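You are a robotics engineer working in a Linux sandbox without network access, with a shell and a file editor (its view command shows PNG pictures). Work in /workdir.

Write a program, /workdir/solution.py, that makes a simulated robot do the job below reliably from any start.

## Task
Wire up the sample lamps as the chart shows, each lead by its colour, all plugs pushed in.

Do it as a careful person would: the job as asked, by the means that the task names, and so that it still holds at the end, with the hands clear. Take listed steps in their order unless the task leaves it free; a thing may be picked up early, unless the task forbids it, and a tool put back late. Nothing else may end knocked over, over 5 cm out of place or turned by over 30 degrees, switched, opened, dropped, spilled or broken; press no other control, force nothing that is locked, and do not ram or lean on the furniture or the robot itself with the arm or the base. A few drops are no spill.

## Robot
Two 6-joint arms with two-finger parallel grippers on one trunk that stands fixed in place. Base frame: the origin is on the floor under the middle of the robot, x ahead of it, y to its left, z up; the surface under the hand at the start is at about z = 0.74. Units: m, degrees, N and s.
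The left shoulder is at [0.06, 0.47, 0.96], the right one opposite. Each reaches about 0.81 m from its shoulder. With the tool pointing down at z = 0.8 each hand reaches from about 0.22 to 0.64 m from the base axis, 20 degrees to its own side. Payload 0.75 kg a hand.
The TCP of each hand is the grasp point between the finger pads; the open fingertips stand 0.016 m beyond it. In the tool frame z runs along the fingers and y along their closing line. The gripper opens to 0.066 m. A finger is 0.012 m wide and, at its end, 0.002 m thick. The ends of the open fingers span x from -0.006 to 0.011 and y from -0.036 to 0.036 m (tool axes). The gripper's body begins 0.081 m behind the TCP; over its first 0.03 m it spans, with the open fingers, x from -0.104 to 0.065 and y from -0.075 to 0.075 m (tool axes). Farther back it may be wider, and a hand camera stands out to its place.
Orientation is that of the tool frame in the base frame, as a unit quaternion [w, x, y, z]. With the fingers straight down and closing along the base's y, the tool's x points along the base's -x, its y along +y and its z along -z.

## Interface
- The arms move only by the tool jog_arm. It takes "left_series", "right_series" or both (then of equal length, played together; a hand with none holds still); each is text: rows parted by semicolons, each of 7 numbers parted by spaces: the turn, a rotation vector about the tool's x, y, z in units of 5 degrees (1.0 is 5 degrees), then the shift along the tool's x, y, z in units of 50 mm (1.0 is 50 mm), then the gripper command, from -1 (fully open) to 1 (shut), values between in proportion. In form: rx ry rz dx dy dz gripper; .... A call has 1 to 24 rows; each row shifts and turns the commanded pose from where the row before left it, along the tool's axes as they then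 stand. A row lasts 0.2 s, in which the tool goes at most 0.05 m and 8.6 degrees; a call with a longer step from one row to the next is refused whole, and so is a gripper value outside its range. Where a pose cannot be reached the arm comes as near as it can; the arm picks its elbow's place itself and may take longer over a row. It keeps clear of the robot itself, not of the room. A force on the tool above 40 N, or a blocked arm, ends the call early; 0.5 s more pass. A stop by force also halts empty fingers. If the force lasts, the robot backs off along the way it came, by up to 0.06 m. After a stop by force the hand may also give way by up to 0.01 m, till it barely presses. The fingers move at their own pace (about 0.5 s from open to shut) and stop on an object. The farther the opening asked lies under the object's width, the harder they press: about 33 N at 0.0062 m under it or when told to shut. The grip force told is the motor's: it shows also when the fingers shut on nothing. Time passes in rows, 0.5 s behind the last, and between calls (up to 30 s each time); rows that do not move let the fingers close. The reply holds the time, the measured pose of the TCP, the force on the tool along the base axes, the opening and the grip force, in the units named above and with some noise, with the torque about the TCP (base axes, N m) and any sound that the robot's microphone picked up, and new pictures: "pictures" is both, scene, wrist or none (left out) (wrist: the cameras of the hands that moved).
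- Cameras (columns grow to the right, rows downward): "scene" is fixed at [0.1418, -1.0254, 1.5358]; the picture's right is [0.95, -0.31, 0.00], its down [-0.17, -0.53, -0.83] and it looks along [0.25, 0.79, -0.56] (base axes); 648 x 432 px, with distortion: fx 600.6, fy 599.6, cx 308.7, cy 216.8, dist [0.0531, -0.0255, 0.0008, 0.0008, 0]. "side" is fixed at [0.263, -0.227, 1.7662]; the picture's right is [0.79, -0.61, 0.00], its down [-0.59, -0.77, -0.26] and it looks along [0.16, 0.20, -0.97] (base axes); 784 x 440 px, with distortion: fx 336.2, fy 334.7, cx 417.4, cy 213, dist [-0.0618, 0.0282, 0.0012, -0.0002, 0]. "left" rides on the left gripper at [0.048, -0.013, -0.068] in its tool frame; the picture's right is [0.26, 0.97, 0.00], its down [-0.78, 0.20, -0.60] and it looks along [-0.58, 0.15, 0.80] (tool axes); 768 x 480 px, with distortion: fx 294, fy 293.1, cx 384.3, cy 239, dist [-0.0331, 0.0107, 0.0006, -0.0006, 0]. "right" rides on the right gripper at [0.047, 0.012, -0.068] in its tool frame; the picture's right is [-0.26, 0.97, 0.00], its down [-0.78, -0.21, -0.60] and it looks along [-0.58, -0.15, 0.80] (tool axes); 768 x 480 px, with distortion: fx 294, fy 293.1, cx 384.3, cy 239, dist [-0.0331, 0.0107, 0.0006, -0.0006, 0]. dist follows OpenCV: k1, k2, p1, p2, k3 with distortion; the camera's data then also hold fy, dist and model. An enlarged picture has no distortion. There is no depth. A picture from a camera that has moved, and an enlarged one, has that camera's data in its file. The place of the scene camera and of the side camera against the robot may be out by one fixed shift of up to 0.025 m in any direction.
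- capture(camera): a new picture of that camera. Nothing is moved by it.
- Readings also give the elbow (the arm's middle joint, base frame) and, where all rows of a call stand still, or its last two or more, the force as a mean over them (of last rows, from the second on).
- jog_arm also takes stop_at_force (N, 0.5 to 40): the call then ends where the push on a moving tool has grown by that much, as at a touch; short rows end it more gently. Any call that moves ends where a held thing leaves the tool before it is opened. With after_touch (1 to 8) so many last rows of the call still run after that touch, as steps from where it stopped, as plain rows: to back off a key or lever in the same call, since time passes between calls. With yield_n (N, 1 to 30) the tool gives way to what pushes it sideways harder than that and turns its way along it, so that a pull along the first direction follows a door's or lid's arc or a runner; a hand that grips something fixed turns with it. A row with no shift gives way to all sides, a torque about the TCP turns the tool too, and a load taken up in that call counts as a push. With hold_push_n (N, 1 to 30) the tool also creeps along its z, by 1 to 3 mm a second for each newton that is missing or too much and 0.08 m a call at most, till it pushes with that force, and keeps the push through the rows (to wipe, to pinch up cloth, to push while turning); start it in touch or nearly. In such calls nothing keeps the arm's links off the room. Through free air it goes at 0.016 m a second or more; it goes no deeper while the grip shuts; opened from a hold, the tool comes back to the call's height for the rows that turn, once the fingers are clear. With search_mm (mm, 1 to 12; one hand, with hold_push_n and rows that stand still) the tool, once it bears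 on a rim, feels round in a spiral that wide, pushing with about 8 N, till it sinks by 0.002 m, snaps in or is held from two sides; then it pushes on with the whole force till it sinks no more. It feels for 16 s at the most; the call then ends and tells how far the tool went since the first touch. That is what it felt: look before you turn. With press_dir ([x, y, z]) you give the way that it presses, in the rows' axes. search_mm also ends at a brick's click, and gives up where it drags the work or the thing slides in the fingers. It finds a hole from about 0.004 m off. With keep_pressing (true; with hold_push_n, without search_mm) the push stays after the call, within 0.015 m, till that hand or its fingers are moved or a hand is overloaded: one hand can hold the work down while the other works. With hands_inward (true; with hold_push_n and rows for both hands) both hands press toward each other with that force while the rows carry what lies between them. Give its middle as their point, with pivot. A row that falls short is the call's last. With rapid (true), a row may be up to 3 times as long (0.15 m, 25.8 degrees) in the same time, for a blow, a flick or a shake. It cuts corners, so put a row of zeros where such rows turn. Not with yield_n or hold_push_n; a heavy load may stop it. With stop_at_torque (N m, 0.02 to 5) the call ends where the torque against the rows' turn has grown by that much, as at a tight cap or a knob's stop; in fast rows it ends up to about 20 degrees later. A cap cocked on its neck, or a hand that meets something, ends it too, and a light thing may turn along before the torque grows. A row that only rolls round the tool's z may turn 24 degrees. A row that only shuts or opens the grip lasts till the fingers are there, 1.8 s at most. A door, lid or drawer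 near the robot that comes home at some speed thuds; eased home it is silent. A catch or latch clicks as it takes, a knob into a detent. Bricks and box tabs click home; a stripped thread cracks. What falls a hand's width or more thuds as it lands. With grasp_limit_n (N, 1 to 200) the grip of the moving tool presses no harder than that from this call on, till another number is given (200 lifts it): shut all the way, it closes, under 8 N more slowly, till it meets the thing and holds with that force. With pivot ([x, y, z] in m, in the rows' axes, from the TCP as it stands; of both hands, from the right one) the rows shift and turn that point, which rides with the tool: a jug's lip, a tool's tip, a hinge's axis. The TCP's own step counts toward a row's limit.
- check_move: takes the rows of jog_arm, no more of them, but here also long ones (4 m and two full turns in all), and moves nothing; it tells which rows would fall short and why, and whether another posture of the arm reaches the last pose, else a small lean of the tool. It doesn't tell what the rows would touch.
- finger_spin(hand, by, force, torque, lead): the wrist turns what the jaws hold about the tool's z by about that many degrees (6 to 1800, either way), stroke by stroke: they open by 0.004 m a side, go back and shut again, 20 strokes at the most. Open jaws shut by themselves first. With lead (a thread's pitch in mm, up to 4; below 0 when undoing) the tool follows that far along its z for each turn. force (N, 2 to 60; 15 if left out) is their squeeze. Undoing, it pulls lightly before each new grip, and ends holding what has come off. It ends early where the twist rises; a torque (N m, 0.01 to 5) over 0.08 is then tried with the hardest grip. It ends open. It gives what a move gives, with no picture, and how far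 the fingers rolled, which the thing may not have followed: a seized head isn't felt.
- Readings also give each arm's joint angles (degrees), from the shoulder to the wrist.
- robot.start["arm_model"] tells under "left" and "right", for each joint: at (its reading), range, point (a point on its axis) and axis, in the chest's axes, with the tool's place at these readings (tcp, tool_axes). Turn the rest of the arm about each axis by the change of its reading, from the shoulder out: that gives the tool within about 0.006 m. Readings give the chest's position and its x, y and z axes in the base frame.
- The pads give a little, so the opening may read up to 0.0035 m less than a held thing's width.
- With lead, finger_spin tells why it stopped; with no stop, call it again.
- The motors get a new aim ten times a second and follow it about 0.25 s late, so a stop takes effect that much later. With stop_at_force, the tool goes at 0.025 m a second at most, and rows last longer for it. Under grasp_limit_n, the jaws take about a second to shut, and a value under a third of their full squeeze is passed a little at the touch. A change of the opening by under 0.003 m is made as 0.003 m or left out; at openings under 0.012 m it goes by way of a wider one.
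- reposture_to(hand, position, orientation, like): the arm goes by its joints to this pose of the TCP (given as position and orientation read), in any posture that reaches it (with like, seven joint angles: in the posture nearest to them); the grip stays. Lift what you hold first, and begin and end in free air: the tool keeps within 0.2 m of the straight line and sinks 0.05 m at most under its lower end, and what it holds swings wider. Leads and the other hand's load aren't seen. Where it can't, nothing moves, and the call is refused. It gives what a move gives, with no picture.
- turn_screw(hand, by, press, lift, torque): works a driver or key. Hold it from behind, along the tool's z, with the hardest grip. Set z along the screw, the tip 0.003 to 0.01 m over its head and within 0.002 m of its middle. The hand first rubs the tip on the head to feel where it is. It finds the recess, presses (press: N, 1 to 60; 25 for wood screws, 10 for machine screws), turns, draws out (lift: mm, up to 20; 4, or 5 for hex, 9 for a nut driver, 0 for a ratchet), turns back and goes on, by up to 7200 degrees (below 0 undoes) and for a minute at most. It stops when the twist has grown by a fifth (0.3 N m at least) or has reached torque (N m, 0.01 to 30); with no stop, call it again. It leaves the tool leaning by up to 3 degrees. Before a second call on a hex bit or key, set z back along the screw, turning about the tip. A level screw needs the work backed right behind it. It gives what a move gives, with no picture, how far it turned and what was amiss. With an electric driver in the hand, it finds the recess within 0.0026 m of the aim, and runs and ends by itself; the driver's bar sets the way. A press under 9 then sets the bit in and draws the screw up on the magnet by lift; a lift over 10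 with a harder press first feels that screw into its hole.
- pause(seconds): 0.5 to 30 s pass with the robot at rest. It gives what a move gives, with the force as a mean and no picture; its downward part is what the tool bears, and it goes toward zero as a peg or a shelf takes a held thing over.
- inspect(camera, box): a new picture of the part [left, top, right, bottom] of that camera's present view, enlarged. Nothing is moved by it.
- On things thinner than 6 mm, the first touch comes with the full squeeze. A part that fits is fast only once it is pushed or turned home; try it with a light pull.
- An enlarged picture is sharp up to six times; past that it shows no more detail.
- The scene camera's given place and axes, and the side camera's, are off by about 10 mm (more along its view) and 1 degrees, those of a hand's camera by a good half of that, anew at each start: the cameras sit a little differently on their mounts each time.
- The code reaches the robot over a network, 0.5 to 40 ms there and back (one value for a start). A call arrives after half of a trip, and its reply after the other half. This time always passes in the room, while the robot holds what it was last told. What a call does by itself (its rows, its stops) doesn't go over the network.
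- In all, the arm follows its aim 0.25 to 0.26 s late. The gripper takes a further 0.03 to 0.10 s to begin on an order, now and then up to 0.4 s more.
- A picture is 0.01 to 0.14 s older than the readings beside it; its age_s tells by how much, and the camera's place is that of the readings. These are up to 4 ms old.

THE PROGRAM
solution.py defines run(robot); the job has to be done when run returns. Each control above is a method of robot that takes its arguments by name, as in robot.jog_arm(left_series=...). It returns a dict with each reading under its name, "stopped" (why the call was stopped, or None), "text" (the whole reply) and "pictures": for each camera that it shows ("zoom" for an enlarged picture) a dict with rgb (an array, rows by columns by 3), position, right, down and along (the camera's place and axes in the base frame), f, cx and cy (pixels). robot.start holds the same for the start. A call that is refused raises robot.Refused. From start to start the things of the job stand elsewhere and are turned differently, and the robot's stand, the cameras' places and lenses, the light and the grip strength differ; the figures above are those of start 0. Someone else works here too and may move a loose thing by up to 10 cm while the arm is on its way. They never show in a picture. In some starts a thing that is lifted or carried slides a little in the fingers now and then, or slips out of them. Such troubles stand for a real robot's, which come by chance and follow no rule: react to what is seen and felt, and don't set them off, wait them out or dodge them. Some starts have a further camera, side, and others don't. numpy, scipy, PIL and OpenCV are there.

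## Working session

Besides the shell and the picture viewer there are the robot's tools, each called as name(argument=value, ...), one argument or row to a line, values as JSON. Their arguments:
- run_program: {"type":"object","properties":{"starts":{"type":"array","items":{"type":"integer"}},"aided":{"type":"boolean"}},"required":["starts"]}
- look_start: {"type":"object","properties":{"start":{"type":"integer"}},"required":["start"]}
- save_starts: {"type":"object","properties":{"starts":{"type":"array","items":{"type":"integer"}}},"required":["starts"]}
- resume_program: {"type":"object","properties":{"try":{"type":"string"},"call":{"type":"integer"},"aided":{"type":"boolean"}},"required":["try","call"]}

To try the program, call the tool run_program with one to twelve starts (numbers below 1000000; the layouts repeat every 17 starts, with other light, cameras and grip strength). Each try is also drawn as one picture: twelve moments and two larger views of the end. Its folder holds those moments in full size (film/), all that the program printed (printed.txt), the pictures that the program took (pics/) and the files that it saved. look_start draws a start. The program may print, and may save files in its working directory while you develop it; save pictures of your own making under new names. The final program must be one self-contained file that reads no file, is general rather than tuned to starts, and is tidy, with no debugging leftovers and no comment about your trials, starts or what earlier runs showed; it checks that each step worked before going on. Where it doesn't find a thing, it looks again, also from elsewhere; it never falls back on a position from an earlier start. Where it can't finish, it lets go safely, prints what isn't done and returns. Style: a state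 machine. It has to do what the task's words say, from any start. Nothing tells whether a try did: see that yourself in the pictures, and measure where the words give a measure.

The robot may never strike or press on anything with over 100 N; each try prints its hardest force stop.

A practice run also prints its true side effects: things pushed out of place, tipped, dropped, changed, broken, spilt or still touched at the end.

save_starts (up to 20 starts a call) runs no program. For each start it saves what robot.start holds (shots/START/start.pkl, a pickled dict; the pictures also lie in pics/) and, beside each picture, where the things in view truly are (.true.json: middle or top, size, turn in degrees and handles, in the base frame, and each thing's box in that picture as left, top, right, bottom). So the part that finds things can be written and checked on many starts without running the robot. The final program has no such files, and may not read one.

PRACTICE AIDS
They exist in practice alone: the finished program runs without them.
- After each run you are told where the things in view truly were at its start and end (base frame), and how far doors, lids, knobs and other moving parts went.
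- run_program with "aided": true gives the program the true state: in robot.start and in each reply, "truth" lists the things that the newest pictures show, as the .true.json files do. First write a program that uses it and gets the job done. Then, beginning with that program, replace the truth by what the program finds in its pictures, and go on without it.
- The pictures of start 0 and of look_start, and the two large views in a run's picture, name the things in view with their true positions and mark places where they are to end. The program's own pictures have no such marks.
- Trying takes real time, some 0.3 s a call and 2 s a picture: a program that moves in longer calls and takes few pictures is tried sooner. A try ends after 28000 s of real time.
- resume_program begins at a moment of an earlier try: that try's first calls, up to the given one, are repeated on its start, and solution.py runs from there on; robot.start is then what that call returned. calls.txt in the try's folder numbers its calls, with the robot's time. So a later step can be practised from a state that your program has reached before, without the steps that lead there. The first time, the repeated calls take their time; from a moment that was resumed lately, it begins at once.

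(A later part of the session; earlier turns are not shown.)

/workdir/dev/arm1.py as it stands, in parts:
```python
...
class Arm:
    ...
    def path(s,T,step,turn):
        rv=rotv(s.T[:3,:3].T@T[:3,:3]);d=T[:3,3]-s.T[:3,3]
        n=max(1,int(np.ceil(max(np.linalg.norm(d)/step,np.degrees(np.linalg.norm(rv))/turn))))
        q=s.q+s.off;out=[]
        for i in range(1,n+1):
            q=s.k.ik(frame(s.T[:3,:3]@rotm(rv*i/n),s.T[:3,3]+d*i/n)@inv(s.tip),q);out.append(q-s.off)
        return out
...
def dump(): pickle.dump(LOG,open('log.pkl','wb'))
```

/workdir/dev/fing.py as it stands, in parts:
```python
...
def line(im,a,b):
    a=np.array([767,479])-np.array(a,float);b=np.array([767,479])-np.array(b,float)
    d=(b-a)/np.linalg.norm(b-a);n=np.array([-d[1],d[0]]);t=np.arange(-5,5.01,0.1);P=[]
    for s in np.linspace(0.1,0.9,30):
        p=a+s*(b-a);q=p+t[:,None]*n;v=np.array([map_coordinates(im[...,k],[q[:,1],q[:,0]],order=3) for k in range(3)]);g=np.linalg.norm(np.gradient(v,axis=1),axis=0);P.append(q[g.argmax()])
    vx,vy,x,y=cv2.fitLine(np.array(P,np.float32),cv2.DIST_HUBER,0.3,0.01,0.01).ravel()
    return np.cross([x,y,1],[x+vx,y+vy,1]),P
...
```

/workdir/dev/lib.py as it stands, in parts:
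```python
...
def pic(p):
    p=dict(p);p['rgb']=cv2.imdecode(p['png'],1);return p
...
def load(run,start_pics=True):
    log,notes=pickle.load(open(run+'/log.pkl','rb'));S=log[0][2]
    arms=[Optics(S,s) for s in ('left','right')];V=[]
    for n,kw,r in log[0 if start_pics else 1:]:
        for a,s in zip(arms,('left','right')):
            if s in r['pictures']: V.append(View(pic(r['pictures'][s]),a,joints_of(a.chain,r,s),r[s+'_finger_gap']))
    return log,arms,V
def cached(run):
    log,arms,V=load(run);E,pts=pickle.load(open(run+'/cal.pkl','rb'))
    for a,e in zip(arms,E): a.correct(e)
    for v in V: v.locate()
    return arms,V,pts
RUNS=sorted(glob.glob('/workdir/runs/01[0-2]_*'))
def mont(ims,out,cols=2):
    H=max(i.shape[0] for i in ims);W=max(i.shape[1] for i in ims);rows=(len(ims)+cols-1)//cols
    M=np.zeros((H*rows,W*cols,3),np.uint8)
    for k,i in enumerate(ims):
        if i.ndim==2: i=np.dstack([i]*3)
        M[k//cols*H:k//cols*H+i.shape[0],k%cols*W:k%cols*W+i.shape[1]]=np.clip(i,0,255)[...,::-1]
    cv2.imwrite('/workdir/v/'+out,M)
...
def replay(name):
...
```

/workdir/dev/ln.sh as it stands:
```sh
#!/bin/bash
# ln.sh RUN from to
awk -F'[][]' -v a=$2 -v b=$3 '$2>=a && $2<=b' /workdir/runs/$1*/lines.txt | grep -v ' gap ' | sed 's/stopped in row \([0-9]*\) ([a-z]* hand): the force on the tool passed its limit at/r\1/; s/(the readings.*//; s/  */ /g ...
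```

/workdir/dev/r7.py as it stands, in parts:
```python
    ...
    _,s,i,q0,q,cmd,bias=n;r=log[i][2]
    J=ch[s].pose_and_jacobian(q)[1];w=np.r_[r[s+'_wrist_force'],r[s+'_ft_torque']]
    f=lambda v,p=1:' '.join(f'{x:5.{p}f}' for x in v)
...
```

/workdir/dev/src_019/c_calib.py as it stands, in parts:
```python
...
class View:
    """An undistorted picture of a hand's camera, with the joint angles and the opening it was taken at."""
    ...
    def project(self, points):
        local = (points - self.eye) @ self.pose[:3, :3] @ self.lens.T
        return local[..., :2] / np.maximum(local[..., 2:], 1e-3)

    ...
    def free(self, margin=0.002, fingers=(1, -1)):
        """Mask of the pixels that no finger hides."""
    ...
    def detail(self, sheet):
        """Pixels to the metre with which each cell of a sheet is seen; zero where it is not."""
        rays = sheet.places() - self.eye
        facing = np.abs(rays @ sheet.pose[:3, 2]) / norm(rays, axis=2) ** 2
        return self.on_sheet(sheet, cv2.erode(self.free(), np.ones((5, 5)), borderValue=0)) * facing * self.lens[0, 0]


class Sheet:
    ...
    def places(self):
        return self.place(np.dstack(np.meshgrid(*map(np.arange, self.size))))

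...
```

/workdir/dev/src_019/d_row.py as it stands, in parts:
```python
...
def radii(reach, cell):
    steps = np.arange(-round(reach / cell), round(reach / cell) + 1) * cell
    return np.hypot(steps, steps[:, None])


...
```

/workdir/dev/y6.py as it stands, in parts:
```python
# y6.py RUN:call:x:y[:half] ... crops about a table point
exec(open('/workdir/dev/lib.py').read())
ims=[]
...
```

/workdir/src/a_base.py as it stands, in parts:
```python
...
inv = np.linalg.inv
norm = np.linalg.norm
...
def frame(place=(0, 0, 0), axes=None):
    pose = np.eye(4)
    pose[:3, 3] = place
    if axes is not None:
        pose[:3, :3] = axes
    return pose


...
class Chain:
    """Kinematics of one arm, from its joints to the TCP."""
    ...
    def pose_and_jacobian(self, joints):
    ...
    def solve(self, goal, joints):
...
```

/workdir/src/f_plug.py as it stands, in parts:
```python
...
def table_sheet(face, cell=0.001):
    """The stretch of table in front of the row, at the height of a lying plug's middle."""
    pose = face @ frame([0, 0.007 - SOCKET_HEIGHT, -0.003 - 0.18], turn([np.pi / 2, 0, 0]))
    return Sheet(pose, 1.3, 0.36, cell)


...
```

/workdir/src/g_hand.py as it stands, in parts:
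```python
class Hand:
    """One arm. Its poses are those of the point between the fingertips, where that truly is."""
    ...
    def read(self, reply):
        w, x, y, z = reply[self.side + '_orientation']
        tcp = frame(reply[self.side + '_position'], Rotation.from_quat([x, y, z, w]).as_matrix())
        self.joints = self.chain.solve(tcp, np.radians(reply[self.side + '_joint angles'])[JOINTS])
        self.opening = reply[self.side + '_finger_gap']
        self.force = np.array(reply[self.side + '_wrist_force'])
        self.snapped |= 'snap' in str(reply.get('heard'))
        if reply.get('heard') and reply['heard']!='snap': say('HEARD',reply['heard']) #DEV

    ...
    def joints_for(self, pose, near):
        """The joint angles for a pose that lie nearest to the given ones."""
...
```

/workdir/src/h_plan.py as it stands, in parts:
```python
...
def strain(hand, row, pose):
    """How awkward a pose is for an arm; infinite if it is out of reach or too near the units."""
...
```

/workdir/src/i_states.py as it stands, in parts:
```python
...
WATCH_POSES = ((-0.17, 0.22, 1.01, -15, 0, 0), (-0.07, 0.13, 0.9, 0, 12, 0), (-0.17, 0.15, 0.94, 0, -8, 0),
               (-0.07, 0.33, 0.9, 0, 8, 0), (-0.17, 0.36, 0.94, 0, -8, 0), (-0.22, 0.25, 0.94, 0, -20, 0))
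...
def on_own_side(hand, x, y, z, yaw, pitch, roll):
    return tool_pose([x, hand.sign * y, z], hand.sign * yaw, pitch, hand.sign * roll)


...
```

View /workdir/v/m1.png

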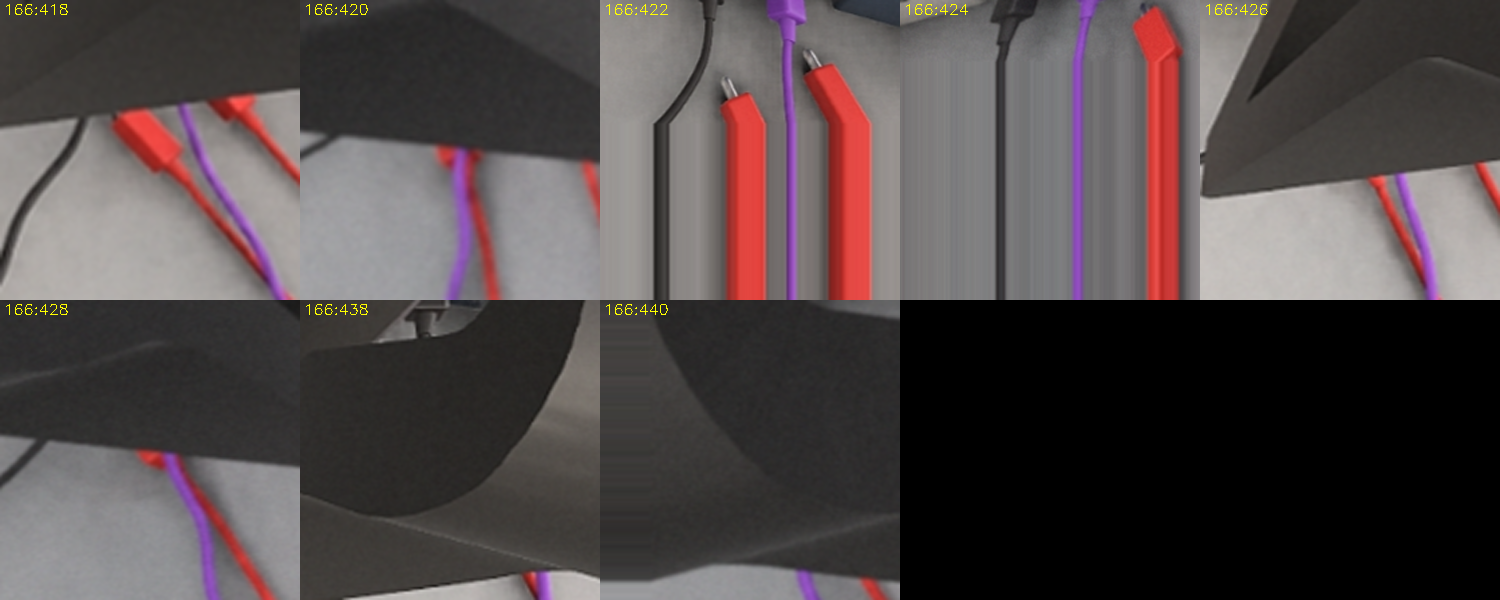

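```bash
cd /workdir && cat > dev/y7.py <<'EOF'
# coverage of watch poses
exec(open('/workdir/dev/lib.py').read())
log,notes,row,wanted,sight,lines=replay(sys.argv[1])
class R: start={**log[0][2]}
hands=[Hand(R,s) for s in ('left','right')]
sheet=table_sheet(row.face,0.004)
def cover(p):
    out=[]
    for h in hands:
        pose=frame([row.face[0,3],0,0])@on_own_side(h,*p)
        try: j=h.joints_for(pose,h.chain.rest)
        except Stopped: print('unreachable',p);return np.zeros(sheet.size[::-1]),9
        v=View(pic(log[0][2]['pictures'][h.side]),h.optics,j,0.066)
        d=v.detail(sheet);out.append(cv2.erode(np.float32(d),np.uint8(radii(7,1)<7.2)))
    return np.max(out,0),strain(h,row,pose)
POSES=eval(sys.argv[2]) if len(sys.argv)>2 else WATCH_POSES
ims=[];tot=0
for p in POSES:
    d,s=cover(p);tot=np.maximum(tot,d);print(p,round(s,1))
    for q in (d,tot):
        im=cv2.applyColorMap(np.uint8(np.clip(q/8,0,255)),cv2.COLORMAP_JET)[...,::-1].copy();im[q==0]=0
        ims.append(cv2.resize(im,None,fx=2,fy=2,interpolation=cv2.INTER_NEAREST))
        ims[-1][-3:]=255
mont(ims,'m1.png',2)
print(row.face[:3,3],row.places[:,1]*1000)
EOF
python3 dev/y7.py 031_start166
```

```text
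(-0.17, 0.22, 1.01, -15, 0, 0) 0.0
(-0.07, 0.13, 0.9, 0, 12, 0) 0.0
(-0.17, 0.15, 0.94, 0, -8, 0) 0.0
(-0.07, 0.33, 0.9, 0, 8, 0) 0.0
(-0.17, 0.36, 0.94, 0, -8, 0) 0.0
(-0.22, 0.25, 0.94, 0, -20, 0) 0.0
[0.57 0.   0.77] [ 264.51  224.54  159.77  119.8    54.99   14.79  -51.95  -91.92 -131.83 -171.73 -243.72 -313.75 -353.79 -418.57 -458.48]
```

View /workdir/v/m1.png

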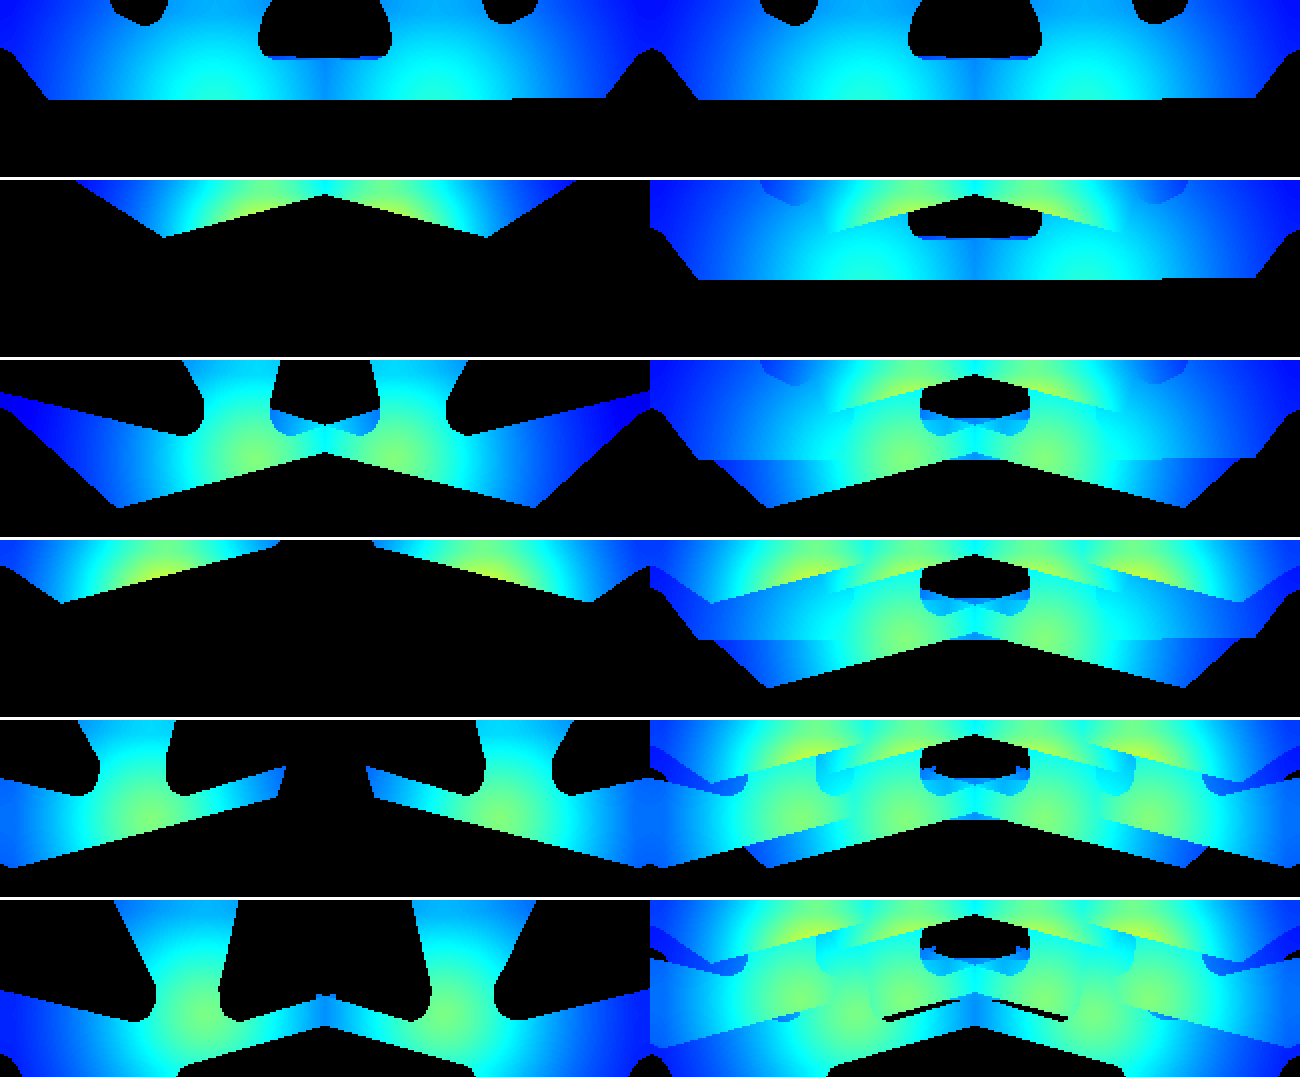

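```bash
cd /workdir && for r in 153 161 166 168; do grep -hE ' look .*->' runs/031_start$r/lines.txt | awk '{printf "%s ", $3}'; echo; done; cat > dev/y8.py <<'EOF'
exec(open('/workdir/dev/lib.py').read())
P=[]
for r in sorted(glob.glob('/workdir/runs/03[01]_*')):
    try: log,notes=pickle.load(open(r+'/log.pkl','rb'))
    except Exception: continue
    face=[n for n in notes if n[0]=='cal'][0][2]
    for l in open(r+'/lines.txt'):
        if ' hover ' in l:
            x,y,z=map(float,l.split('[')[2].split(']')[0].split());P.append((face[0,3]*1000-x,y))
P=np.array(P);print(len(P),np.percentile(P[:,0],[0,2,10,50,90,98,100]),np.percentile(P[:,1],[0,2,10,50,90,98,100]))
EOF
python3 dev/y8.py
```

```text
12/14 12/13 11/12 9/11 9/10 9/9 7/8 7/8 7/8 6/7 5/6 4/5 3/4 2/3 1/2 1/1 
13/14 13/14 13/14 12/13 11/12 10/11 9/10 8/9 7/8 6/7 5/6 4/5 2/4 3/3 2/2 1/1 1/1 
11/14 12/13 10/13 9/12 9/12 8/11 7/10 7/9 6/8 6/8 6/8 6/8 5/7 4/6 3/5 2/4 1/3 1/2 
13/14 12/13 11/12 10/11 10/11 9/11 9/10 9/10 9/10 8/9 7/8 6/7 5/6 5/6 4/5 2/4 2/3 1/2 1/1 1/1 1/1 1/1 1/1 1/1 1/1 1/1 1/1 
111 [ 38.69  39.57  41.79  82.54 122.97 164.18 179.59] [-458.4  -422.66 -307.6   125.6   348.5   422.22  464.6 ]
```

```bash
cd /workdir && cat > dev/y9.py <<'EOF'
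exec(open('/workdir/dev/lib.py').read())
log,notes,row,wanted,sight,lines=replay('031_start153')
class R: start={**log[0][2]}
hands=[Hand(R,s) for s in ('left','right')];h=hands[0]
sheet=table_sheet(row.face,0.008);PL=sheet.places();B=row.face[0,3]-PL[...,0];Y=PL[...,1]
PL=np.stack([PL[...,0],np.linspace(0.648,-0.648,PL.shape[1])[None]+0*B,PL[...,2]],-1);Y=PL[...,1]
ring=np.array([[0.016,0,0],[-0.028,0,0],[0.012,0.012,0],[0.012,-0.012,0],[-0.02,0.02,0],[-0.02,-0.02,0]])
v=View(pic(log[0][2]['pictures']['left']),h.optics,h.joints,0.066);free=np.pad(v.free(0.001)[4:-4,4:-4],4)
def cover(p):
    pose=frame([row.face[0,3],0,0])@on_own_side(h,*p)
    cam=pose@inv(h.TIP)@h.optics.mount;v.pose=cam;v.eye=cam[:3,3]
    u=np.int32(v.project(PL[...,None,:]+ring));ok=(u[...,0]>=0)&(u[...,0]<768)&(u[...,1]>=0)&(u[...,1]<480)
    ok=(ok&(free[np.clip(u[...,1],0,479),np.clip(u[...,0],0,767)]>0)).all(-1)
    rays=PL-v.eye;d=ok*np.abs(rays[...,2])/norm(rays,axis=2)**2*v.lens[0,0]
    return np.maximum(d,d[:,::-1])
W=(np.abs(Y)<0.5)*np.interp(B,[0.02,0.03,0.14,0.19,0.3],[0,1,1,0.5,0.05])*np.interp(np.abs(Y),[0.4,0.5],[1,0.5])
def val(d): return (W*np.interp(d,[0,400,600,900,1500],[0,0.3,0.85,1,1.05])).sum()/W.sum()
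rng=np.random.default_rng(0);tot=0
for k in range(5):
    lo=np.array([-0.22,0.2 if k==0 else 0.13,0.9,-45,-25,-25]);hi=np.array([-0.06,0.4,1.08,30,30,25])
    def f(p):
        pose=frame([row.face[0,3],0,0])@on_own_side(h,*p)
        return val(np.maximum(tot,cover(p)))-0.0001*np.abs(p[3:]).sum()
    C=[(f(p),tuple(p)) for p in rng.uniform(lo,hi,(500,6))];C.sort(reverse=True);best=[]
    for s,p in C[:4]:
        p=np.array(p)
        for i in range(200):
            q=np.clip(p+rng.normal(size=6)*(hi-lo)*0.06*rng.random(),lo,hi);t=f(q)
            if t>s and strain(h,row,frame([row.face[0,3],0,0])@on_own_side(h,*q))<0.3: s,p=t,q
        best.append((s,tuple(p)))
    best.sort(reverse=True)
    for s,p in best: print(k,round(s,3),np.array(p),round(strain(h,row,frame([row.face[0,3],0,0])@on_own_side(h,*p)),2))
    tot=np.maximum(tot,cover(np.array(best[0][1])));print('covered',round((W*(tot>450)).sum()/W.sum(),3))
print(val(cover(np.array(WATCH_POSES[0]))),(W*(cover(np.array(WATCH_POSES[0]))>450)).sum()/W.sum())
EOF
time python3 dev/y9.py
```

```text
0 0.781 [ -0.09   0.21   1.05 -22.72 -20.24 -20.28] 0.0
0 0.779 [ -0.08   0.2    1.04 -17.81 -20.73 -19.67] 0.0
0 0.778 [ -0.11   0.21   1.05 -20.75 -14.77 -18.32] 0.0
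0 0.756 [ -0.13   0.22   1.02 -44.99 -25.   -18.11] 0.0
covered 0.907
1 0.895 [ -0.16   0.32   0.93 -36.18 -25.   -14.31] 0.0
1 0.895 [ -0.17   0.31   0.92 -34.78 -25.   -12.87] 0.0
1 0.895 [ -0.16   0.3    0.93 -31.94 -24.96 -13.29] 0.0
1 0.893 [ -0.16   0.24   0.92  -7.52 -25.   -10.64] 0.0
covered 0.98
2 0.953 [ -0.16   0.13   0.9   -2.2  -25.   -23.07] 0.0
2 0.952 [ -0.14   0.13   0.91 -10.19 -25.   -21.48] 0.0
2 0.95 [ -0.11   0.13   0.94  30.   -25.    -8.35] 0.0
2 0.949 [ -0.13   0.13   0.92  29.9  -24.52  -6.01] 0.0
covered 0.982
3 0.984 [ -0.11   0.33   0.9   30.   -25.    -0.28] 0.0
3 0.983 [ -0.15   0.33   0.9   18.15 -25.    -1.52] 0.0
3 0.979 [-0.11  0.39  0.9  -0.04 -0.35 -1.13] 0.0
3 0.978 [ -0.08   0.27   0.9  -15.8  -10.23 -11.4 ] 0.0
covered 0.993
4 0.995 [-0.09  0.14  0.9   0.96 -1.95 -0.09] 0.0
4 0.995 [ -0.09   0.15   0.9    8.29 -13.42   0.39] 0.0
4 0.995 [ -0.22   0.16   0.92  -0.28 -25.    -0.25] 0.0
4 0.995 [ -0.22   0.16   0.93  -0.03 -25.    -2.71] 0.0
covered 0.993
0.6569612887178468 0.7571965112722835
real	0m20.647s
user	0m17.362s
sys	0m3.443s
```

```bash
cd /workdir && python3 - <<'EOF'
import json
for k in (0,13):
    for t in json.load(open(f'/workdir/shots/{k}/pics/000_scene.true.json'))['things']:
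        if 'plug' not in t['name'] and 'lead' not in t['name']: print(k,{a:b for a,b in t.items() if a not in('box',)})
EOF
```

```text
(no output)
```

View /workdir/start0/pics/000_scene.png

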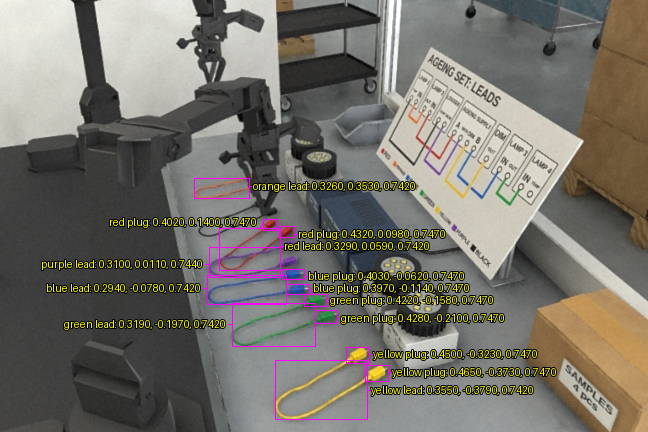

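```bash
cd /workdir && cat > dev/y10.py <<'EOF'
exec(open('/workdir/dev/lib.py').read())
for run in RUNS:
    try: arms,V,pts=cached(run)
    except Exception as e: continue
    q=pts[(pts[:,2]>0.87)&(np.abs(pts[:,1])<0.5)&(pts[:,0]<0.9)&(pts[:,0]>0.5)]
    print(run[-12:],np.percentile(q[:,0],[2,50,98]),np.percentile(q[:,2],[2,50,98]),np.polyfit(q[:,2]-1,q[:,0],1))
EOF
python3 dev/y10.py; python3 dev/y7.py 031_start153 "((-0.1,0.21,1.05,-20,-18,-18),(-0.15,0.13,0.92,-5,-22,-20),(-0.16,0.31,0.93,-30,-22,-12),(-0.09,0.14,0.9,0,0,0),(-0.1,0.36,0.9,0,0,0),(-0.22,0.2,0.93,0,-25,0))"
```

```text
010_start102 [0.78 0.83 0.86] [0.92 1.03 1.08] [0.48 0.82]
011_start103 [0.78 0.83 0.86] [0.91 1.02 1.07] [0.49 0.82]
011_start104 [0.76 0.83 0.85] [0.9  1.02 1.07] [0.49 0.82]
011_start105 [0.8  0.83 0.86] [0.95 1.02 1.07] [0.49 0.82]
011_start106 [0.78 0.82 0.86] [0.9  0.99 1.07] [0.48 0.82]
011_start107 [0.77 0.82 0.86] [0.89 0.99 1.07] [0.49 0.82]
011_start108 [0.78 0.83 0.86] [0.91 1.02 1.08] [0.48 0.82]
011_start109 [0.78 0.82 0.85] [0.94 1.02 1.07] [0.47 0.81]
011_start110 [0.78 0.84 0.86] [0.92 1.04 1.07] [0.48 0.82]
011_start111 [0.79 0.83 0.86] [0.93 1.02 1.07] [0.48 0.82]
011_start112 [0.8  0.83 0.86] [0.96 1.03 1.07] [0.51 0.82]
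011_start113 [0.79 0.83 0.86] [0.94 1.02 1.07] [0.49 0.82]
011_start114 [0.78 0.83 0.85] [0.92 1.03 1.08] [0.47 0.81]
012_start115 [0.83 0.87 0.89] [0.9  0.99 1.03] [0.47 0.87]
012_start116 [0.78 0.84 0.86] [0.91 1.02 1.07] [0.5  0.82]
012_start117 [0.79 0.83 0.85] [0.94 1.03 1.07] [0.46 0.81]
012_start118 [0.83 0.86 0.9 ] [0.9  0.99 1.07] [0.47 0.87]
(-0.1, 0.21, 1.05, -20, -18, -18) 0.0
(-0.15, 0.13, 0.92, -5, -22, -20) 0.0
(-0.16, 0.31, 0.93, -30, -22, -12) 0.0
(-0.09, 0.14, 0.9, 0, 0, 0) 0.0
(-0.1, 0.36, 0.9, 0, 0, 0) 0.0
(-0.22, 0.2, 0.93, 0, -25, 0) 0.0
[0.51 0.   0.77] [ 360.13  320.04  255.    214.94  149.72  109.63   42.55    2.53  -37.39  -77.23 -149.2  -219.05 -259.04 -324.07 -363.94]
```

View /workdir/v/m1.png

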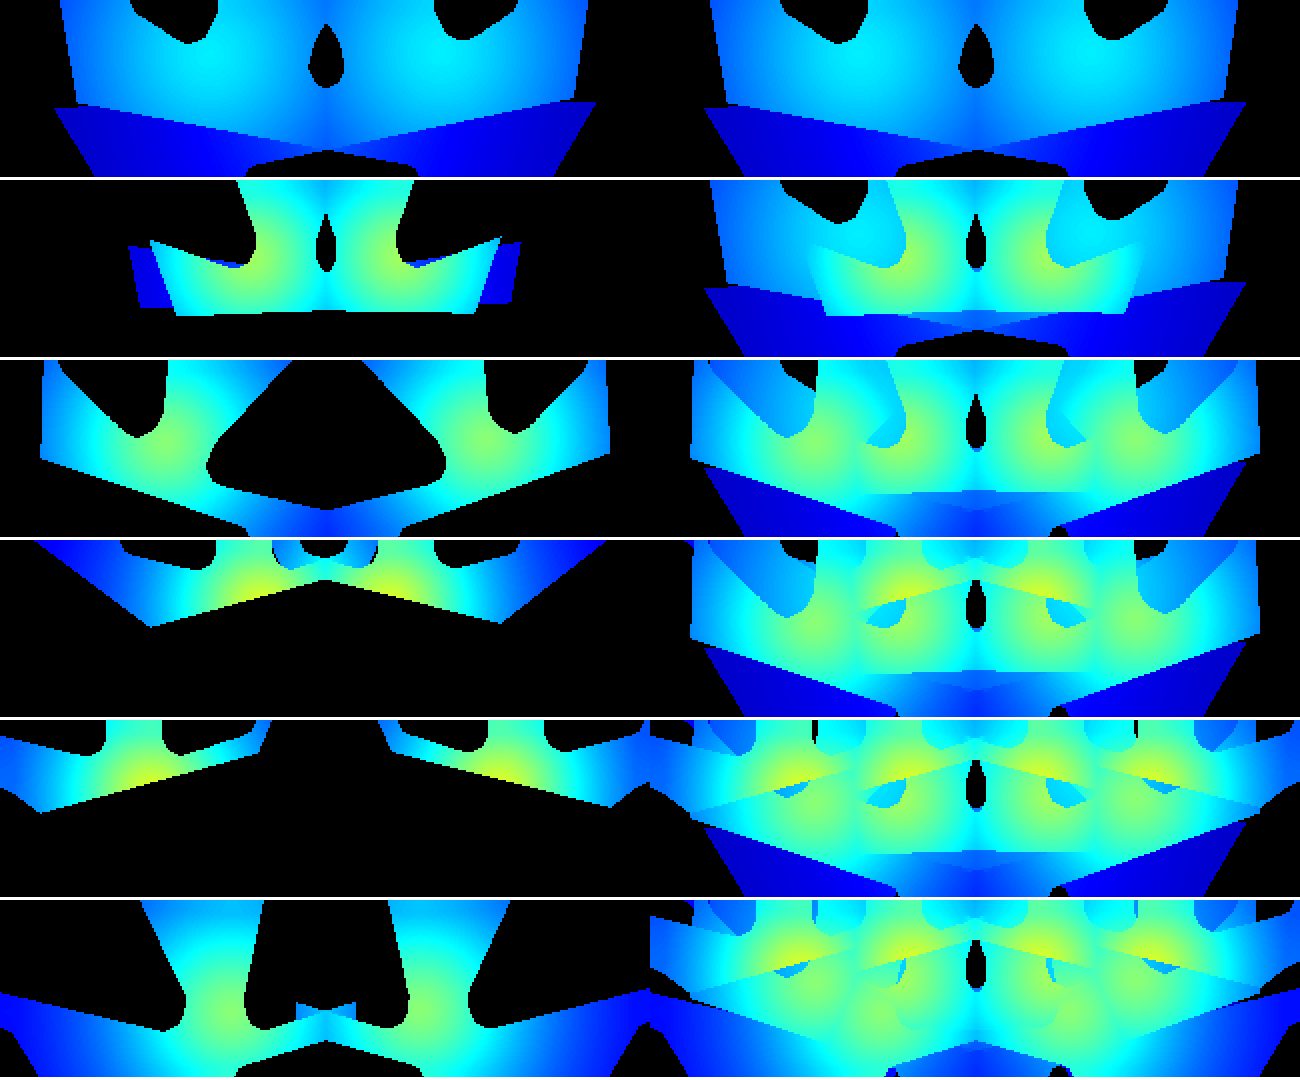

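```bash
cd /workdir && sed -i "s/^ring=.*/ring=np.array([[0.027*np.cos(a),0.027*np.sin(a),0] for a in np.arange(8)*np.pi\/4]+[[0,0,0]])/; s/lo=np.array(\[-0.22,0.2 if k==0 else 0.13,0.9,-45,-25,-25\]);hi=np.array(\[-0.06,0.4,1.08,30,30,25\])/lo=np.array([-0.22,0.2 if k==0 else 0.13,0.9,-45,-35,-25]);hi=np.array([-0.02,0.4,1.08,30,30,25])/; s/031_start153/031_start166/; s/\[0,0.3,0.85,1,1.05\]/[0,0.6,0.9,1,1.03]/" dev/y9.py && python3 dev/y9.py
```

```text
0 0.822 [ -0.12   0.2    1.07 -21.68 -10.19 -15.25] 0.0
0 0.818 [ -0.16   0.21   1.08 -24.44  -5.93 -13.33] 0.0
0 0.815 [ -0.13   0.24   1.07 -23.59  -6.8  -18.9 ] 0.0
0 0.754 [ -0.1    0.24   1.01 -43.95 -27.74 -16.94] inf
covered 0.894
1 0.918 [ -0.16   0.25   0.95  -8.55 -34.69 -14.08] 0.0
1 0.917 [ -0.17   0.25   0.93 -10.52 -35.   -13.29] 0.0
1 0.917 [ -0.13   0.27   0.94 -26.09 -33.09 -11.11] 0.0
1 0.917 [ -0.16   0.25   0.94 -11.17 -35.   -13.48] 0.0
covered 1.0
2 0.958 [ -0.11   0.39   0.94   0.53 -15.58  -0.28] 0.0
2 0.958 [ -0.12   0.39   0.95   0.22 -13.77  -0.73] 0.0
2 0.957 [ -0.13   0.4    0.95   0.34 -10.47  -1.5 ] 0.0
2 0.957 [ -0.19   0.38   0.91  -0.39 -34.38  -0.03] 0.0
covered 1.0
3 0.986 [ -0.16   0.13   0.9    0.18 -34.96 -24.35] 0.0
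3 0.986 [ -0.15   0.13   0.9    0.11 -29.16 -24.95] 0.0
3 0.986 [ -0.15   0.13   0.91   0.29 -25.44 -24.79] 0.0
3 0.985 [ -0.13   0.13   0.92  -0.19 -29.24 -22.49] 0.0
covered 1.0
4 0.997 [-0.07  0.26  0.9  -0.65 -1.01 -0.31] 0.0
4 0.997 [-0.09  0.26  0.9  -0.13  0.1  -0.69] 0.0
4 0.997 [-0.07  0.3   0.9   0.51 -0.36 -0.29] 0.0
4 0.996 [-0.2   0.34  0.9  -0.13 -9.09  0.01] 0.0
covered 1.0
0.6691691926960118 0.7299193667599062
```

```bash
cd /workdir && sed -n '1,/^def val/p' dev/y9.py > dev/y11.py && cat >> dev/y11.py <<'EOF'
def val(d): return (W*np.interp(d,[0,400,700,1000,1500],[0,0.6,0.85,1,1.03])).sum()/W.sum()
rng=np.random.default_rng(1)
lo=np.array([[-0.22,0.21,0.95,-45,-30,-20],[-0.22,0.14,0.9,-45,-30,-20]]);hi=np.array([[-0.02,0.4,1.08,30,30,20]]*2)
def ok(p): return all(strain(h,row,frame([row.face[0,3]+0.01,0,0])@on_own_side(h,*q))<0.1 for q in p)
f=lambda p: val(np.maximum(cover(p[0]),cover(p[1])))-0.00005*np.abs(p[:,3:]).sum()
C=[(f(p),i,p) for i,p in enumerate(rng.uniform(lo,hi,(1500,2,6)))];C.sort(reverse=True);C=[c for c in C[:40] if ok(c[2])]
for s,_,p in C[:8]:
    for i in range(900):
        q=np.clip(p+rng.normal(size=(2,6))*(hi-lo)*0.08*rng.random()*(rng.random((2,6))<0.5),lo,hi);t=f(q)
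        if t>s and ok(q): s,p=t,q
    d=np.maximum(cover(p[0]),cover(p[1]));print(round(s,3),p[0],p[1],[round((W*(d>k)).sum()/W.sum(),3) for k in (450,700)])
EOF
python3 dev/y11.py
```

```text
0.841 [ -0.17   0.21   1.02   1.57 -12.3  -14.96] [-0.1   0.25  0.95 -8.06  0.53 -8.43] [np.float64(0.957), np.float64(0.649)]
0.874 [ -0.14   0.33   0.95 -33.23   1.54  -8.75] [ -0.2    0.17   0.95 -34.73 -30.    -9.95] [np.float64(0.964), np.float64(0.822)]
0.846 [ -0.19   0.36   0.97   4.56 -12.73   3.39] [ -0.13   0.14   1.01 -32.07  -7.18  -9.88] [np.float64(0.939), np.float64(0.808)]
0.866 [ -0.18   0.22   0.97 -43.46 -30.   -13.85] [ -0.11   0.37   0.94 -20.86 -15.38 -20.  ] [np.float64(0.95), np.float64(0.744)]
0.869 [ -0.19   0.28   0.96  30.   -30.    -7.9 ] [ -0.16   0.16   0.94  -6.49 -30.    -7.97] [np.float64(0.959), np.float64(0.733)]
0.838 [ -0.13   0.21   1.    16.46 -29.54 -20.  ] [ -0.11   0.33   1.02   2.42 -15.89   0.72] [np.float64(0.973), np.float64(0.731)]
0.869 [ -0.16   0.23   0.98 -35.95 -30.   -16.19] [ -0.19   0.29   0.92   9.69 -30.    -7.94] [np.float64(0.983), np.float64(0.695)]
0.861 [ -0.17   0.33   0.98   5.9  -29.68 -13.6 ] [ -0.21   0.16   0.93 -33.95 -29.33  -1.48] [np.float64(0.927), np.float64(0.768)]
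```

```bash
cd /workdir && cat dev/pushes.py; python3 dev/pushes.py 031 | cut -c1-200; bash dev/ln.sh 031_start168 82 145 | cut -c1-130
```

```text
import re,glob,sys
for d in sorted(glob.glob('/workdir/runs/'+sys.argv[1]+'_*')):
    L=open(d+'/lines.txt').read().split('\n');out=[];sock=None;top=0
    for l in L:
        m=re.search(r'look .*-> (\d+)',l)
        if m: sock=m.group(1)
        m=re.search(r'push (\d+) (\w) *\[ *(\S+) +(\S+) +(\S+) *\] \[.*?\] \[ *(\S+) +(\S+) +(\S+) *\] \[.*\] (\w+)',l)
        if m: top=max(top,sum(float(m.group(k))**2 for k in (6,7,8))**.5)
        if m and m.group(9)=='True': out.append(f"{m.group(1)}{m.group(2)}")
    ins=[l for l in L if 'inspect' in l]
    print(d.split('start')[1],' '.join(out),f'max{top:.0f}','|',' '.join(x.split('/')[0] for x in ins[-1].split()[2:]) if ins else '')
153 22E 18F 18E 14F 14F 18E 18F 18F 22E 18F 22E 30E 14F 18E max39 | -0.1 -1.6 -0.8 -0.9 -0.5 -0.8 -1.1 -0.7 -0.9 -0.3 0.2 0.8 1.0 0.8
155 22E 22E 22E 22E 18E 18E max31 | 
159 18E 18F 18F 22E 18F 14E max31 | 
161 22E 18F 18F 18F 18F 22E 14F 18E 22E 25E 22E 22E 14E 22E max32 | -0.5 -0.6 -0.5 -0.1 0.5 -0.2 -0.7 -1.1 -1.2 -0.2 -1.5 0.6 0.2 0.7
166 18E 22E 18E 14F 18E 22E 22E 18E 18E 18E 18E 22E 25E max33 | 0.1 -0.6 -0.6 0.0 -1.1 -0.2 -0.8 -0.0 -0.7 0.2 -0.4 0.4 0.6 0.6
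168 18F 25E 18F 18F 18F 18F 18E 18E 18E 18E 18E 14F 18E 18E max39 | -0.9 -0.5 0.0 -0.0 0.0 0.3 -0.1 -0.3 -1.6 -0.5 0.4 -0.1 0.0 0.4
[83] held [0.5 -0.2 0.6] [-0.1 -0.6 0.6] 0.94 0.94
[86] push enter F [-7.7 0.7 -1.9] [0.1 -1.4 -0.1] [-14.3 4.5 7.3] [0. 0. 0.] False
[87] push 8 F [-6.3 0.9 -1.6] [0.3 -1.6 0. ] [-13. 2.3 4.4] [-20.9 3. 8.3] False
[88] push 14 F [-5.7 1.3 -1.3] [0.1 -1.6 -0.3] [-25.7 3.8 2. ] [-28.9 2.3 5.9] False
[89] push 18 F [-4.6 1.3 -1. ] [0.1 -1.9 0.2] [-29.3 4.1 5.2] [-32.4 3.1 6.3] False
[90] push 22 E [-3.8 1.2 -1.2] [0.2 -2. -0. ] [-31.6 2.8 6.3] [-22.9 -0.4 8.8] False
[91] push 25 E [0.8 1.8 0.7] [0.1 -3.2 -0.1] [-32.2 4.9 3.6] [-25.9 -0.4 8.8] True
[92] TROUBLE PUSH Stopped('r3 40 N 
[98] look 11/12 left black [380.2 246. 746.9] -2 -> 4 [488.2 206.9] 0.0
[98] leads bla16/0 gre18/2 blu20/4 pur22/4 red22/2P yel25/9
[101] hover 2.0 [382.1 246. 746.6] [-1.2 1.5] 0.81
[104] grip 0.013 [1.3 -1. -0. ] [32.8 31.6 32.1 28.9 29.6]
[108] held [0.4 -0.1 0.2] [-0. 0.6 -0.3] 0.47 0.47
[110] push enter F [-6. 0. -0.4] [-0.2 -1.9 0.4] [-10.4 7.6 5.1] [-33.1 2.2 5.9] False
[111] push 8 F [-4.2 0.5 -0. ] [-0. -1.9 0. ] [-17.8 8.5 0.1] [-22.1 10.2 6. ] False
[112] push 14 F [-2.3 0.8 -0.2] [0.3 -2.1 -0.4] [-22.7 9. -0.6] [-28.2 10.1 6. ] False
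[113] push 18 F [1.3 0.9 -0.1] [0.4 -2.3 -0.9] [-26.3 8.4 0.5] [-32.3 10.1 6. ] True
[120] look 10/11 left black [382.3 299. 748.9] -1 -> 0 [486.3 415.7] 0.2
[120] leads bla8/0 gre18/2 blu20/4 red20/0P pur21/3 yel24/8
[123] hover 3.9 [383.1 299.9 747. ] [-0.3 0.6] 0.81
[126] grip 0.0132 [-0.1 0.8 0.2] [39.9 39. 40.3 37.5 40.4]
[127] HEARD pop
[130] held [11.8 -0.4 1.1] [0.1 2.9 -0.7] 0.2 0.38
[133] push enter F [-7.1 0.6 -1.8] [0.3 -1.5 0.1] [-15.2 0.7 4.5] [0. 0. 0.] False
[134] push 8 F [-6.7 0.5 -2. ] [0.2 -1.5 -0.2] [-18. 1. 2.5] [-21.4 -0.1 7.8] False
[135] push 14 F [-6.4 0.3 -2.2] [0.5 -1.6 -0.4] [-24.1 0.2 1.8] [-28.6 0.2 6. ] False
[136] push 18 F [-5.9 -0.7 -1.9] [0.4 -1.6 -0.8] [-28.6 0.8 1.7] [-32.6 0.3 6. ] False
[137] push 22 E [-5.7 -1.1 -2. ] [0.3 -1.6 -0.9] [-34.6 1.5 2.9] [-22.3 -0.2 9.6] False
[138] push 22 E [-5.6 -1.2 -2.1] [0.3 -1.6 -0.9] [-33.8 1.9 2.6] [-22.3 -0.2 9.6] False
[139] push 22 E [-4.8 -0.2 -2.2] [0.7 -1.9 -1. ] [-31.8 1.2 2.5] [-22.3 -0.2 9.6] False
[140] TROUBLE PUSH Stopped('r4 40 N 
[141] withdrawn 4.8
[145] held [1.5 0.4 2.3] [0.1 -2.5 -0.5] 0.18 0.49
[145] TROUBLE AIM NotSeen('the plug well in the fingers')
```

```bash
cd /workdir && cat > dev/y12.py <<'EOF'
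exec(open('/workdir/dev/lib.py').read())
import re
E1=[];E2=[];rowsX=[]
for d in sorted(glob.glob('/workdir/runs/03[01]_*')):
    log,notes,row,wanted,sight,lines=replay(os.path.basename(d))
    S={n[2]:n for n in notes if n[0]=='send'};ch={s:Chain(log[0][2],s) for s in ('left','right')}
    for l in lines:
        m=re.match(r'\[(\d+)\]\s+push (\d+) (\w)',l)
        if not m: continue
        i=int(m.group(1))
        if i-1 not in S: continue
        _,side,_,q0,q1,c1,_=S[i];c0=S[i-1][5];f0=np.array(log[i-1][2][side+'_wrist_force']);f1=np.array(log[i][2][side+'_wrist_force'])
        J=ch[side].pose_and_jacobian(q0)[1];M=lambda t:-np.linalg.solve(J.T,Hand.STIFFNESS*t)[:3]
        p1=f0+M(c1-c0-(q1-q0));p2=f0+M(c1-c0)
        E1.append(f1-p1);E2.append((norm(p2),norm(f1),'FEL'.index(m.group(3)),int(m.group(2))))
E1=np.array(E1);E2=np.array(E2);print(len(E1),E1.mean(0),E1.std(0))
for t in range(3):
  for lo,hi in((0,25),(25,30),(30,35),(35,40),(40,45),(45,99)):
    k=(E2[:,2]==t)&(E2[:,0]>lo)&(E2[:,0]<=hi)
    if k.any(): print('FEL'[t],lo,hi,k.sum(),np.percentile(E2[k,1]-E2[k,0],[0,10,50,90,100]))
EOF
python3 dev/y12.py
```

```text
241 [-2.15  0.32 -0.4 ] [9.15 7.84 3.95]
F 0 25 65 [-8.81 -4.59  1.3   7.13 12.57]
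F 25 30 13 [-14.46  -9.7   -5.65  -1.66  -1.01]
F 30 35 18 [-17.22 -14.39  -9.44  -7.45  -2.95]
F 35 40 32 [-22.58 -16.41 -10.89  -1.     0.62]
F 40 45 12 [-22.63 -18.17 -13.05  -5.33  -4.84]
F 45 99 6 [-27.47 -27.2  -22.45 -16.46 -14.68]
E 0 25 67 [-9.57 -4.75  2.61  9.39 13.03]
E 25 30 14 [-14.39  -9.78  -2.4    6.1    8.87]
E 30 35 3 [-22.95 -21.1  -13.71  -4.96  -2.77]
E 35 40 4 [-12.35 -10.    -3.21   0.73   1.86]
E 40 45 3 [-21.62 -20.21 -14.56 -12.06 -11.43]
E 45 99 2 [-37.99 -35.28 -24.45 -13.61 -10.9 ]
L 0 25 2 [-5.86 -5.15 -2.29  0.57  1.28]
```

```bash
cd /workdir && cat > dev/y13.py <<'EOF'
exec(open('/workdir/dev/lib.py').read())
import re
X=[];Y=[]
for d in sorted(glob.glob('/workdir/runs/03[01]_*')):
    log,notes,row,wanted,sight,lines=replay(os.path.basename(d))
    S={n[2]:n for n in notes if n[0]=='send'};ch={s:Chain(log[0][2],s) for s in ('left','right')}
    for l in lines:
        m=re.match(r'\[(\d+)\]\s+push (\d+) (\w)',l)
        if not m: continue
        i=int(m.group(1))
        if i-1 not in S: continue
        _,side,_,q0,q1,c1,_=S[i];c0=S[i-1][5]
        T=lambda k,q: -ch[side].pose_and_jacobian(q)[1].T@np.r_[log[k][2][side+'_wrist_force'],log[k][2][side+'_ft_torque']]
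        X.append(np.degrees(np.r_[c1-c0,q1-q0]));Y.append(T(i,q1)-T(i-1,q0))
X=np.array(X);Y=np.array(Y);ims=[]
for j in range(6):
    A=X[:,[j,6+j]];k=np.linalg.lstsq(A,Y[:,j],rcond=None)[0];print(j,k,Y[:,j].std().round(2),(Y[:,j]-A@k).std().round(2))
    im=np.full((300,400,3),255,np.uint8);e=X[:,j]-X[:,6+j];sx=180/np.abs(e).max();sy=140/np.abs(Y[:,j]).max()
    cv2.line(im,(0,150),(400,150),(200,200,200));cv2.line(im,(200,0),(200,300),(200,200,200))
    for a,b in zip(e,Y[:,j]): cv2.circle(im,(int(200+a*sx),int(150-b*sy)),2,(0,0,200),-1)
    cv2.putText(im,f'j{j} +-{180/sx:.1f}deg +-{140/sy:.1f}Nm',(3,14),0,0.5,(0,0,0),1);ims.append(im)
mont(ims,'m1.png',3)
EOF
python3 dev/y13.py
```

```text
0 [ 2.77 -1.94] 1.12 0.62
1 [ 1.85 -3.74] 1.59 1.45
2 [ 4.26 -1.03] 2.31 1.65
3 [ 0.44 -0.2 ] 0.29 0.29
4 [ 0.4  -0.85] 1.03 0.99
5 [-0.01 -0.02] 0.1 0.09
```

View /workdir/v/m1.png

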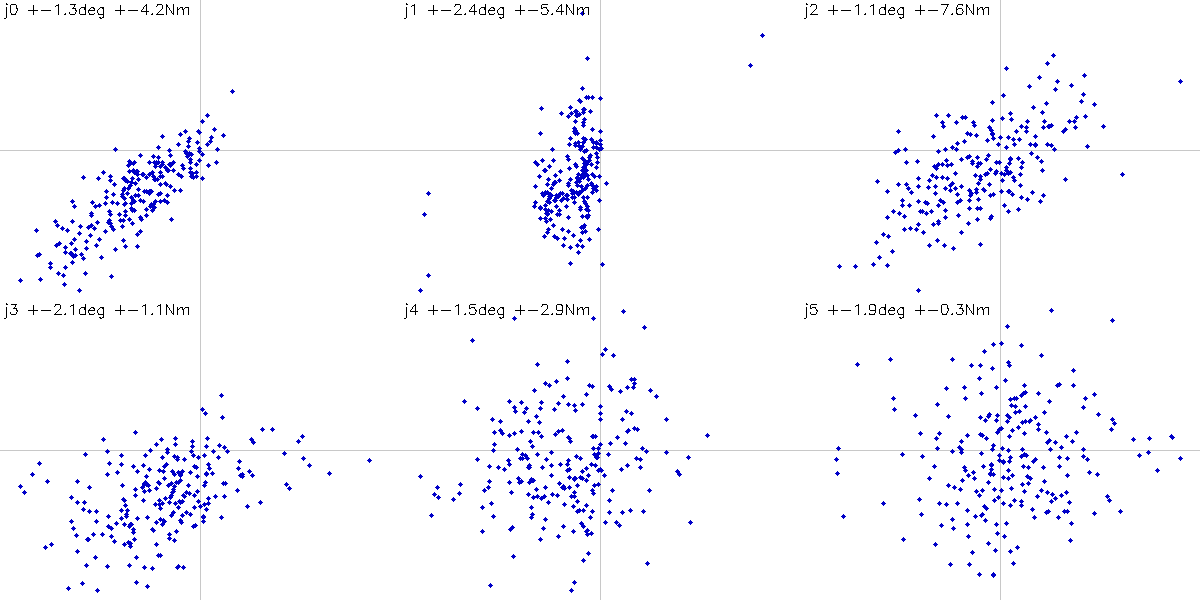

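```bash
cd /workdir && cat > dev/y14.py <<'EOF'
exec(open('/workdir/dev/lib.py').read())
import re
D=[]
for d in sorted(glob.glob('/workdir/runs/03[01]_*')):
    log,notes,row,wanted,sight,lines=replay(os.path.basename(d))
    S={n[2]:n for n in notes if n[0]=='send'};ch={s:Chain(log[0][2],s) for s in ('left','right')}
    for l in lines:
        m=re.match(r'\[(\d+)\]\s+push (\d+) (\w)',l)
        if not m: continue
        i=int(m.group(1))
        if i-1 not in S: continue
        _,side,_,q0,q1,c1,b=S[i];c0=S[i-1][5];f0=np.array(log[i-1][2][side+'_wrist_force']);f1=np.array(log[i][2][side+'_wrist_force'])
        J=ch[side].pose_and_jacobian(q1)[1];M=-inv(J.T)[:3]
        D.append(dict(M=M,dc=np.degrees(c1-c0),dq=np.degrees(q1-q0),e=np.degrees(c1-q1-Hand.SAG_BY_LEVER*J[2]-b),b=np.degrees(b),f0=f0,f1=f1,t=m.group(3),F=int(m.group(2)),n=d[-3:]+':'+str(i),snap='True' in l,J=J))
pickle.dump(D,open('/tmp/pushD.pkl','wb'))
def fit(name,A,y):
    A=np.vstack([A(d) for d in D]);y=np.concatenate([y(d) for d in D]);w=np.ones(len(y))
    for _ in range(5):
        k=np.linalg.lstsq(A*w[:,None],y*w,rcond=None)[0];r=y-A@k;w=1/np.sqrt(1+(r/3)**2)
    print(name,k,y.reshape(-1,3).std(0),r.reshape(-1,3).std(0));return r.reshape(-1,3)
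fit('abs',lambda d:d['M']*d['e'],lambda d:d['f1'])
fit('abs+b',lambda d:np.c_[d['M']*d['e'],d['M']*d['b']],lambda d:d['f1'])
fit('diff',lambda d:d['M']*(d['dc']-d['dq']),lambda d:d['f1']-d['f0'])
fit('diff2',lambda d:np.c_[d['M']*d['dc'],d['M']*d['dq']],lambda d:d['f1']-d['f0'])
fit('dc',lambda d:d['M']*d['dc'],lambda d:d['f1']-d['f0'])
print(D[0]['M'],D[40]['M'])
EOF
python3 dev/y14.py
```

```text
abs [ 2.72  1.21  3.8   0.21 -0.1  -0.22] [6.77 5.17 2.86] [4.43 3.56 2.81]
abs+b [ 2.69  1.26  3.67  0.11 -0.13 -0.13  0.51  1.02  0.78 -0.14 -0.16  0.11] [6.77 5.17 2.86] [4.28 3.37 2.78]
diff [ 2.73  1.14  2.22 -0.09 -0.71 -0.06] [5.2  4.89 2.77] [4.04 3.6  2.5 ]
diff2 [ 2.32  1.83  2.09 -0.12 -0.1  -0.06 -1.81 -0.78 -0.41 -0.04  0.68  0.12] [5.2  4.89 2.77] [3.84 3.49 2.15]
dc [ 1.98  2.    1.92 -0.16  0.13 -0.01] [5.2  4.89 2.77] [4.09 3.58 2.04]
[[ 1.28 -2.44  4.89 -1.44 -1.74  2.91]
 [ 1.41  2.2  -4.42  0.53  2.53  0.23]
 [ 0.    1.86  0.1  -0.84 -1.77  1.19]] [[ 1.45 -1.89  3.82 -1.78 -1.12  3.32]
 [-1.55 -1.77  3.58 -0.78 -2.17 -0.25]
 [ 0.    2.11  0.04 -1.48 -1.86  1.82]]
```

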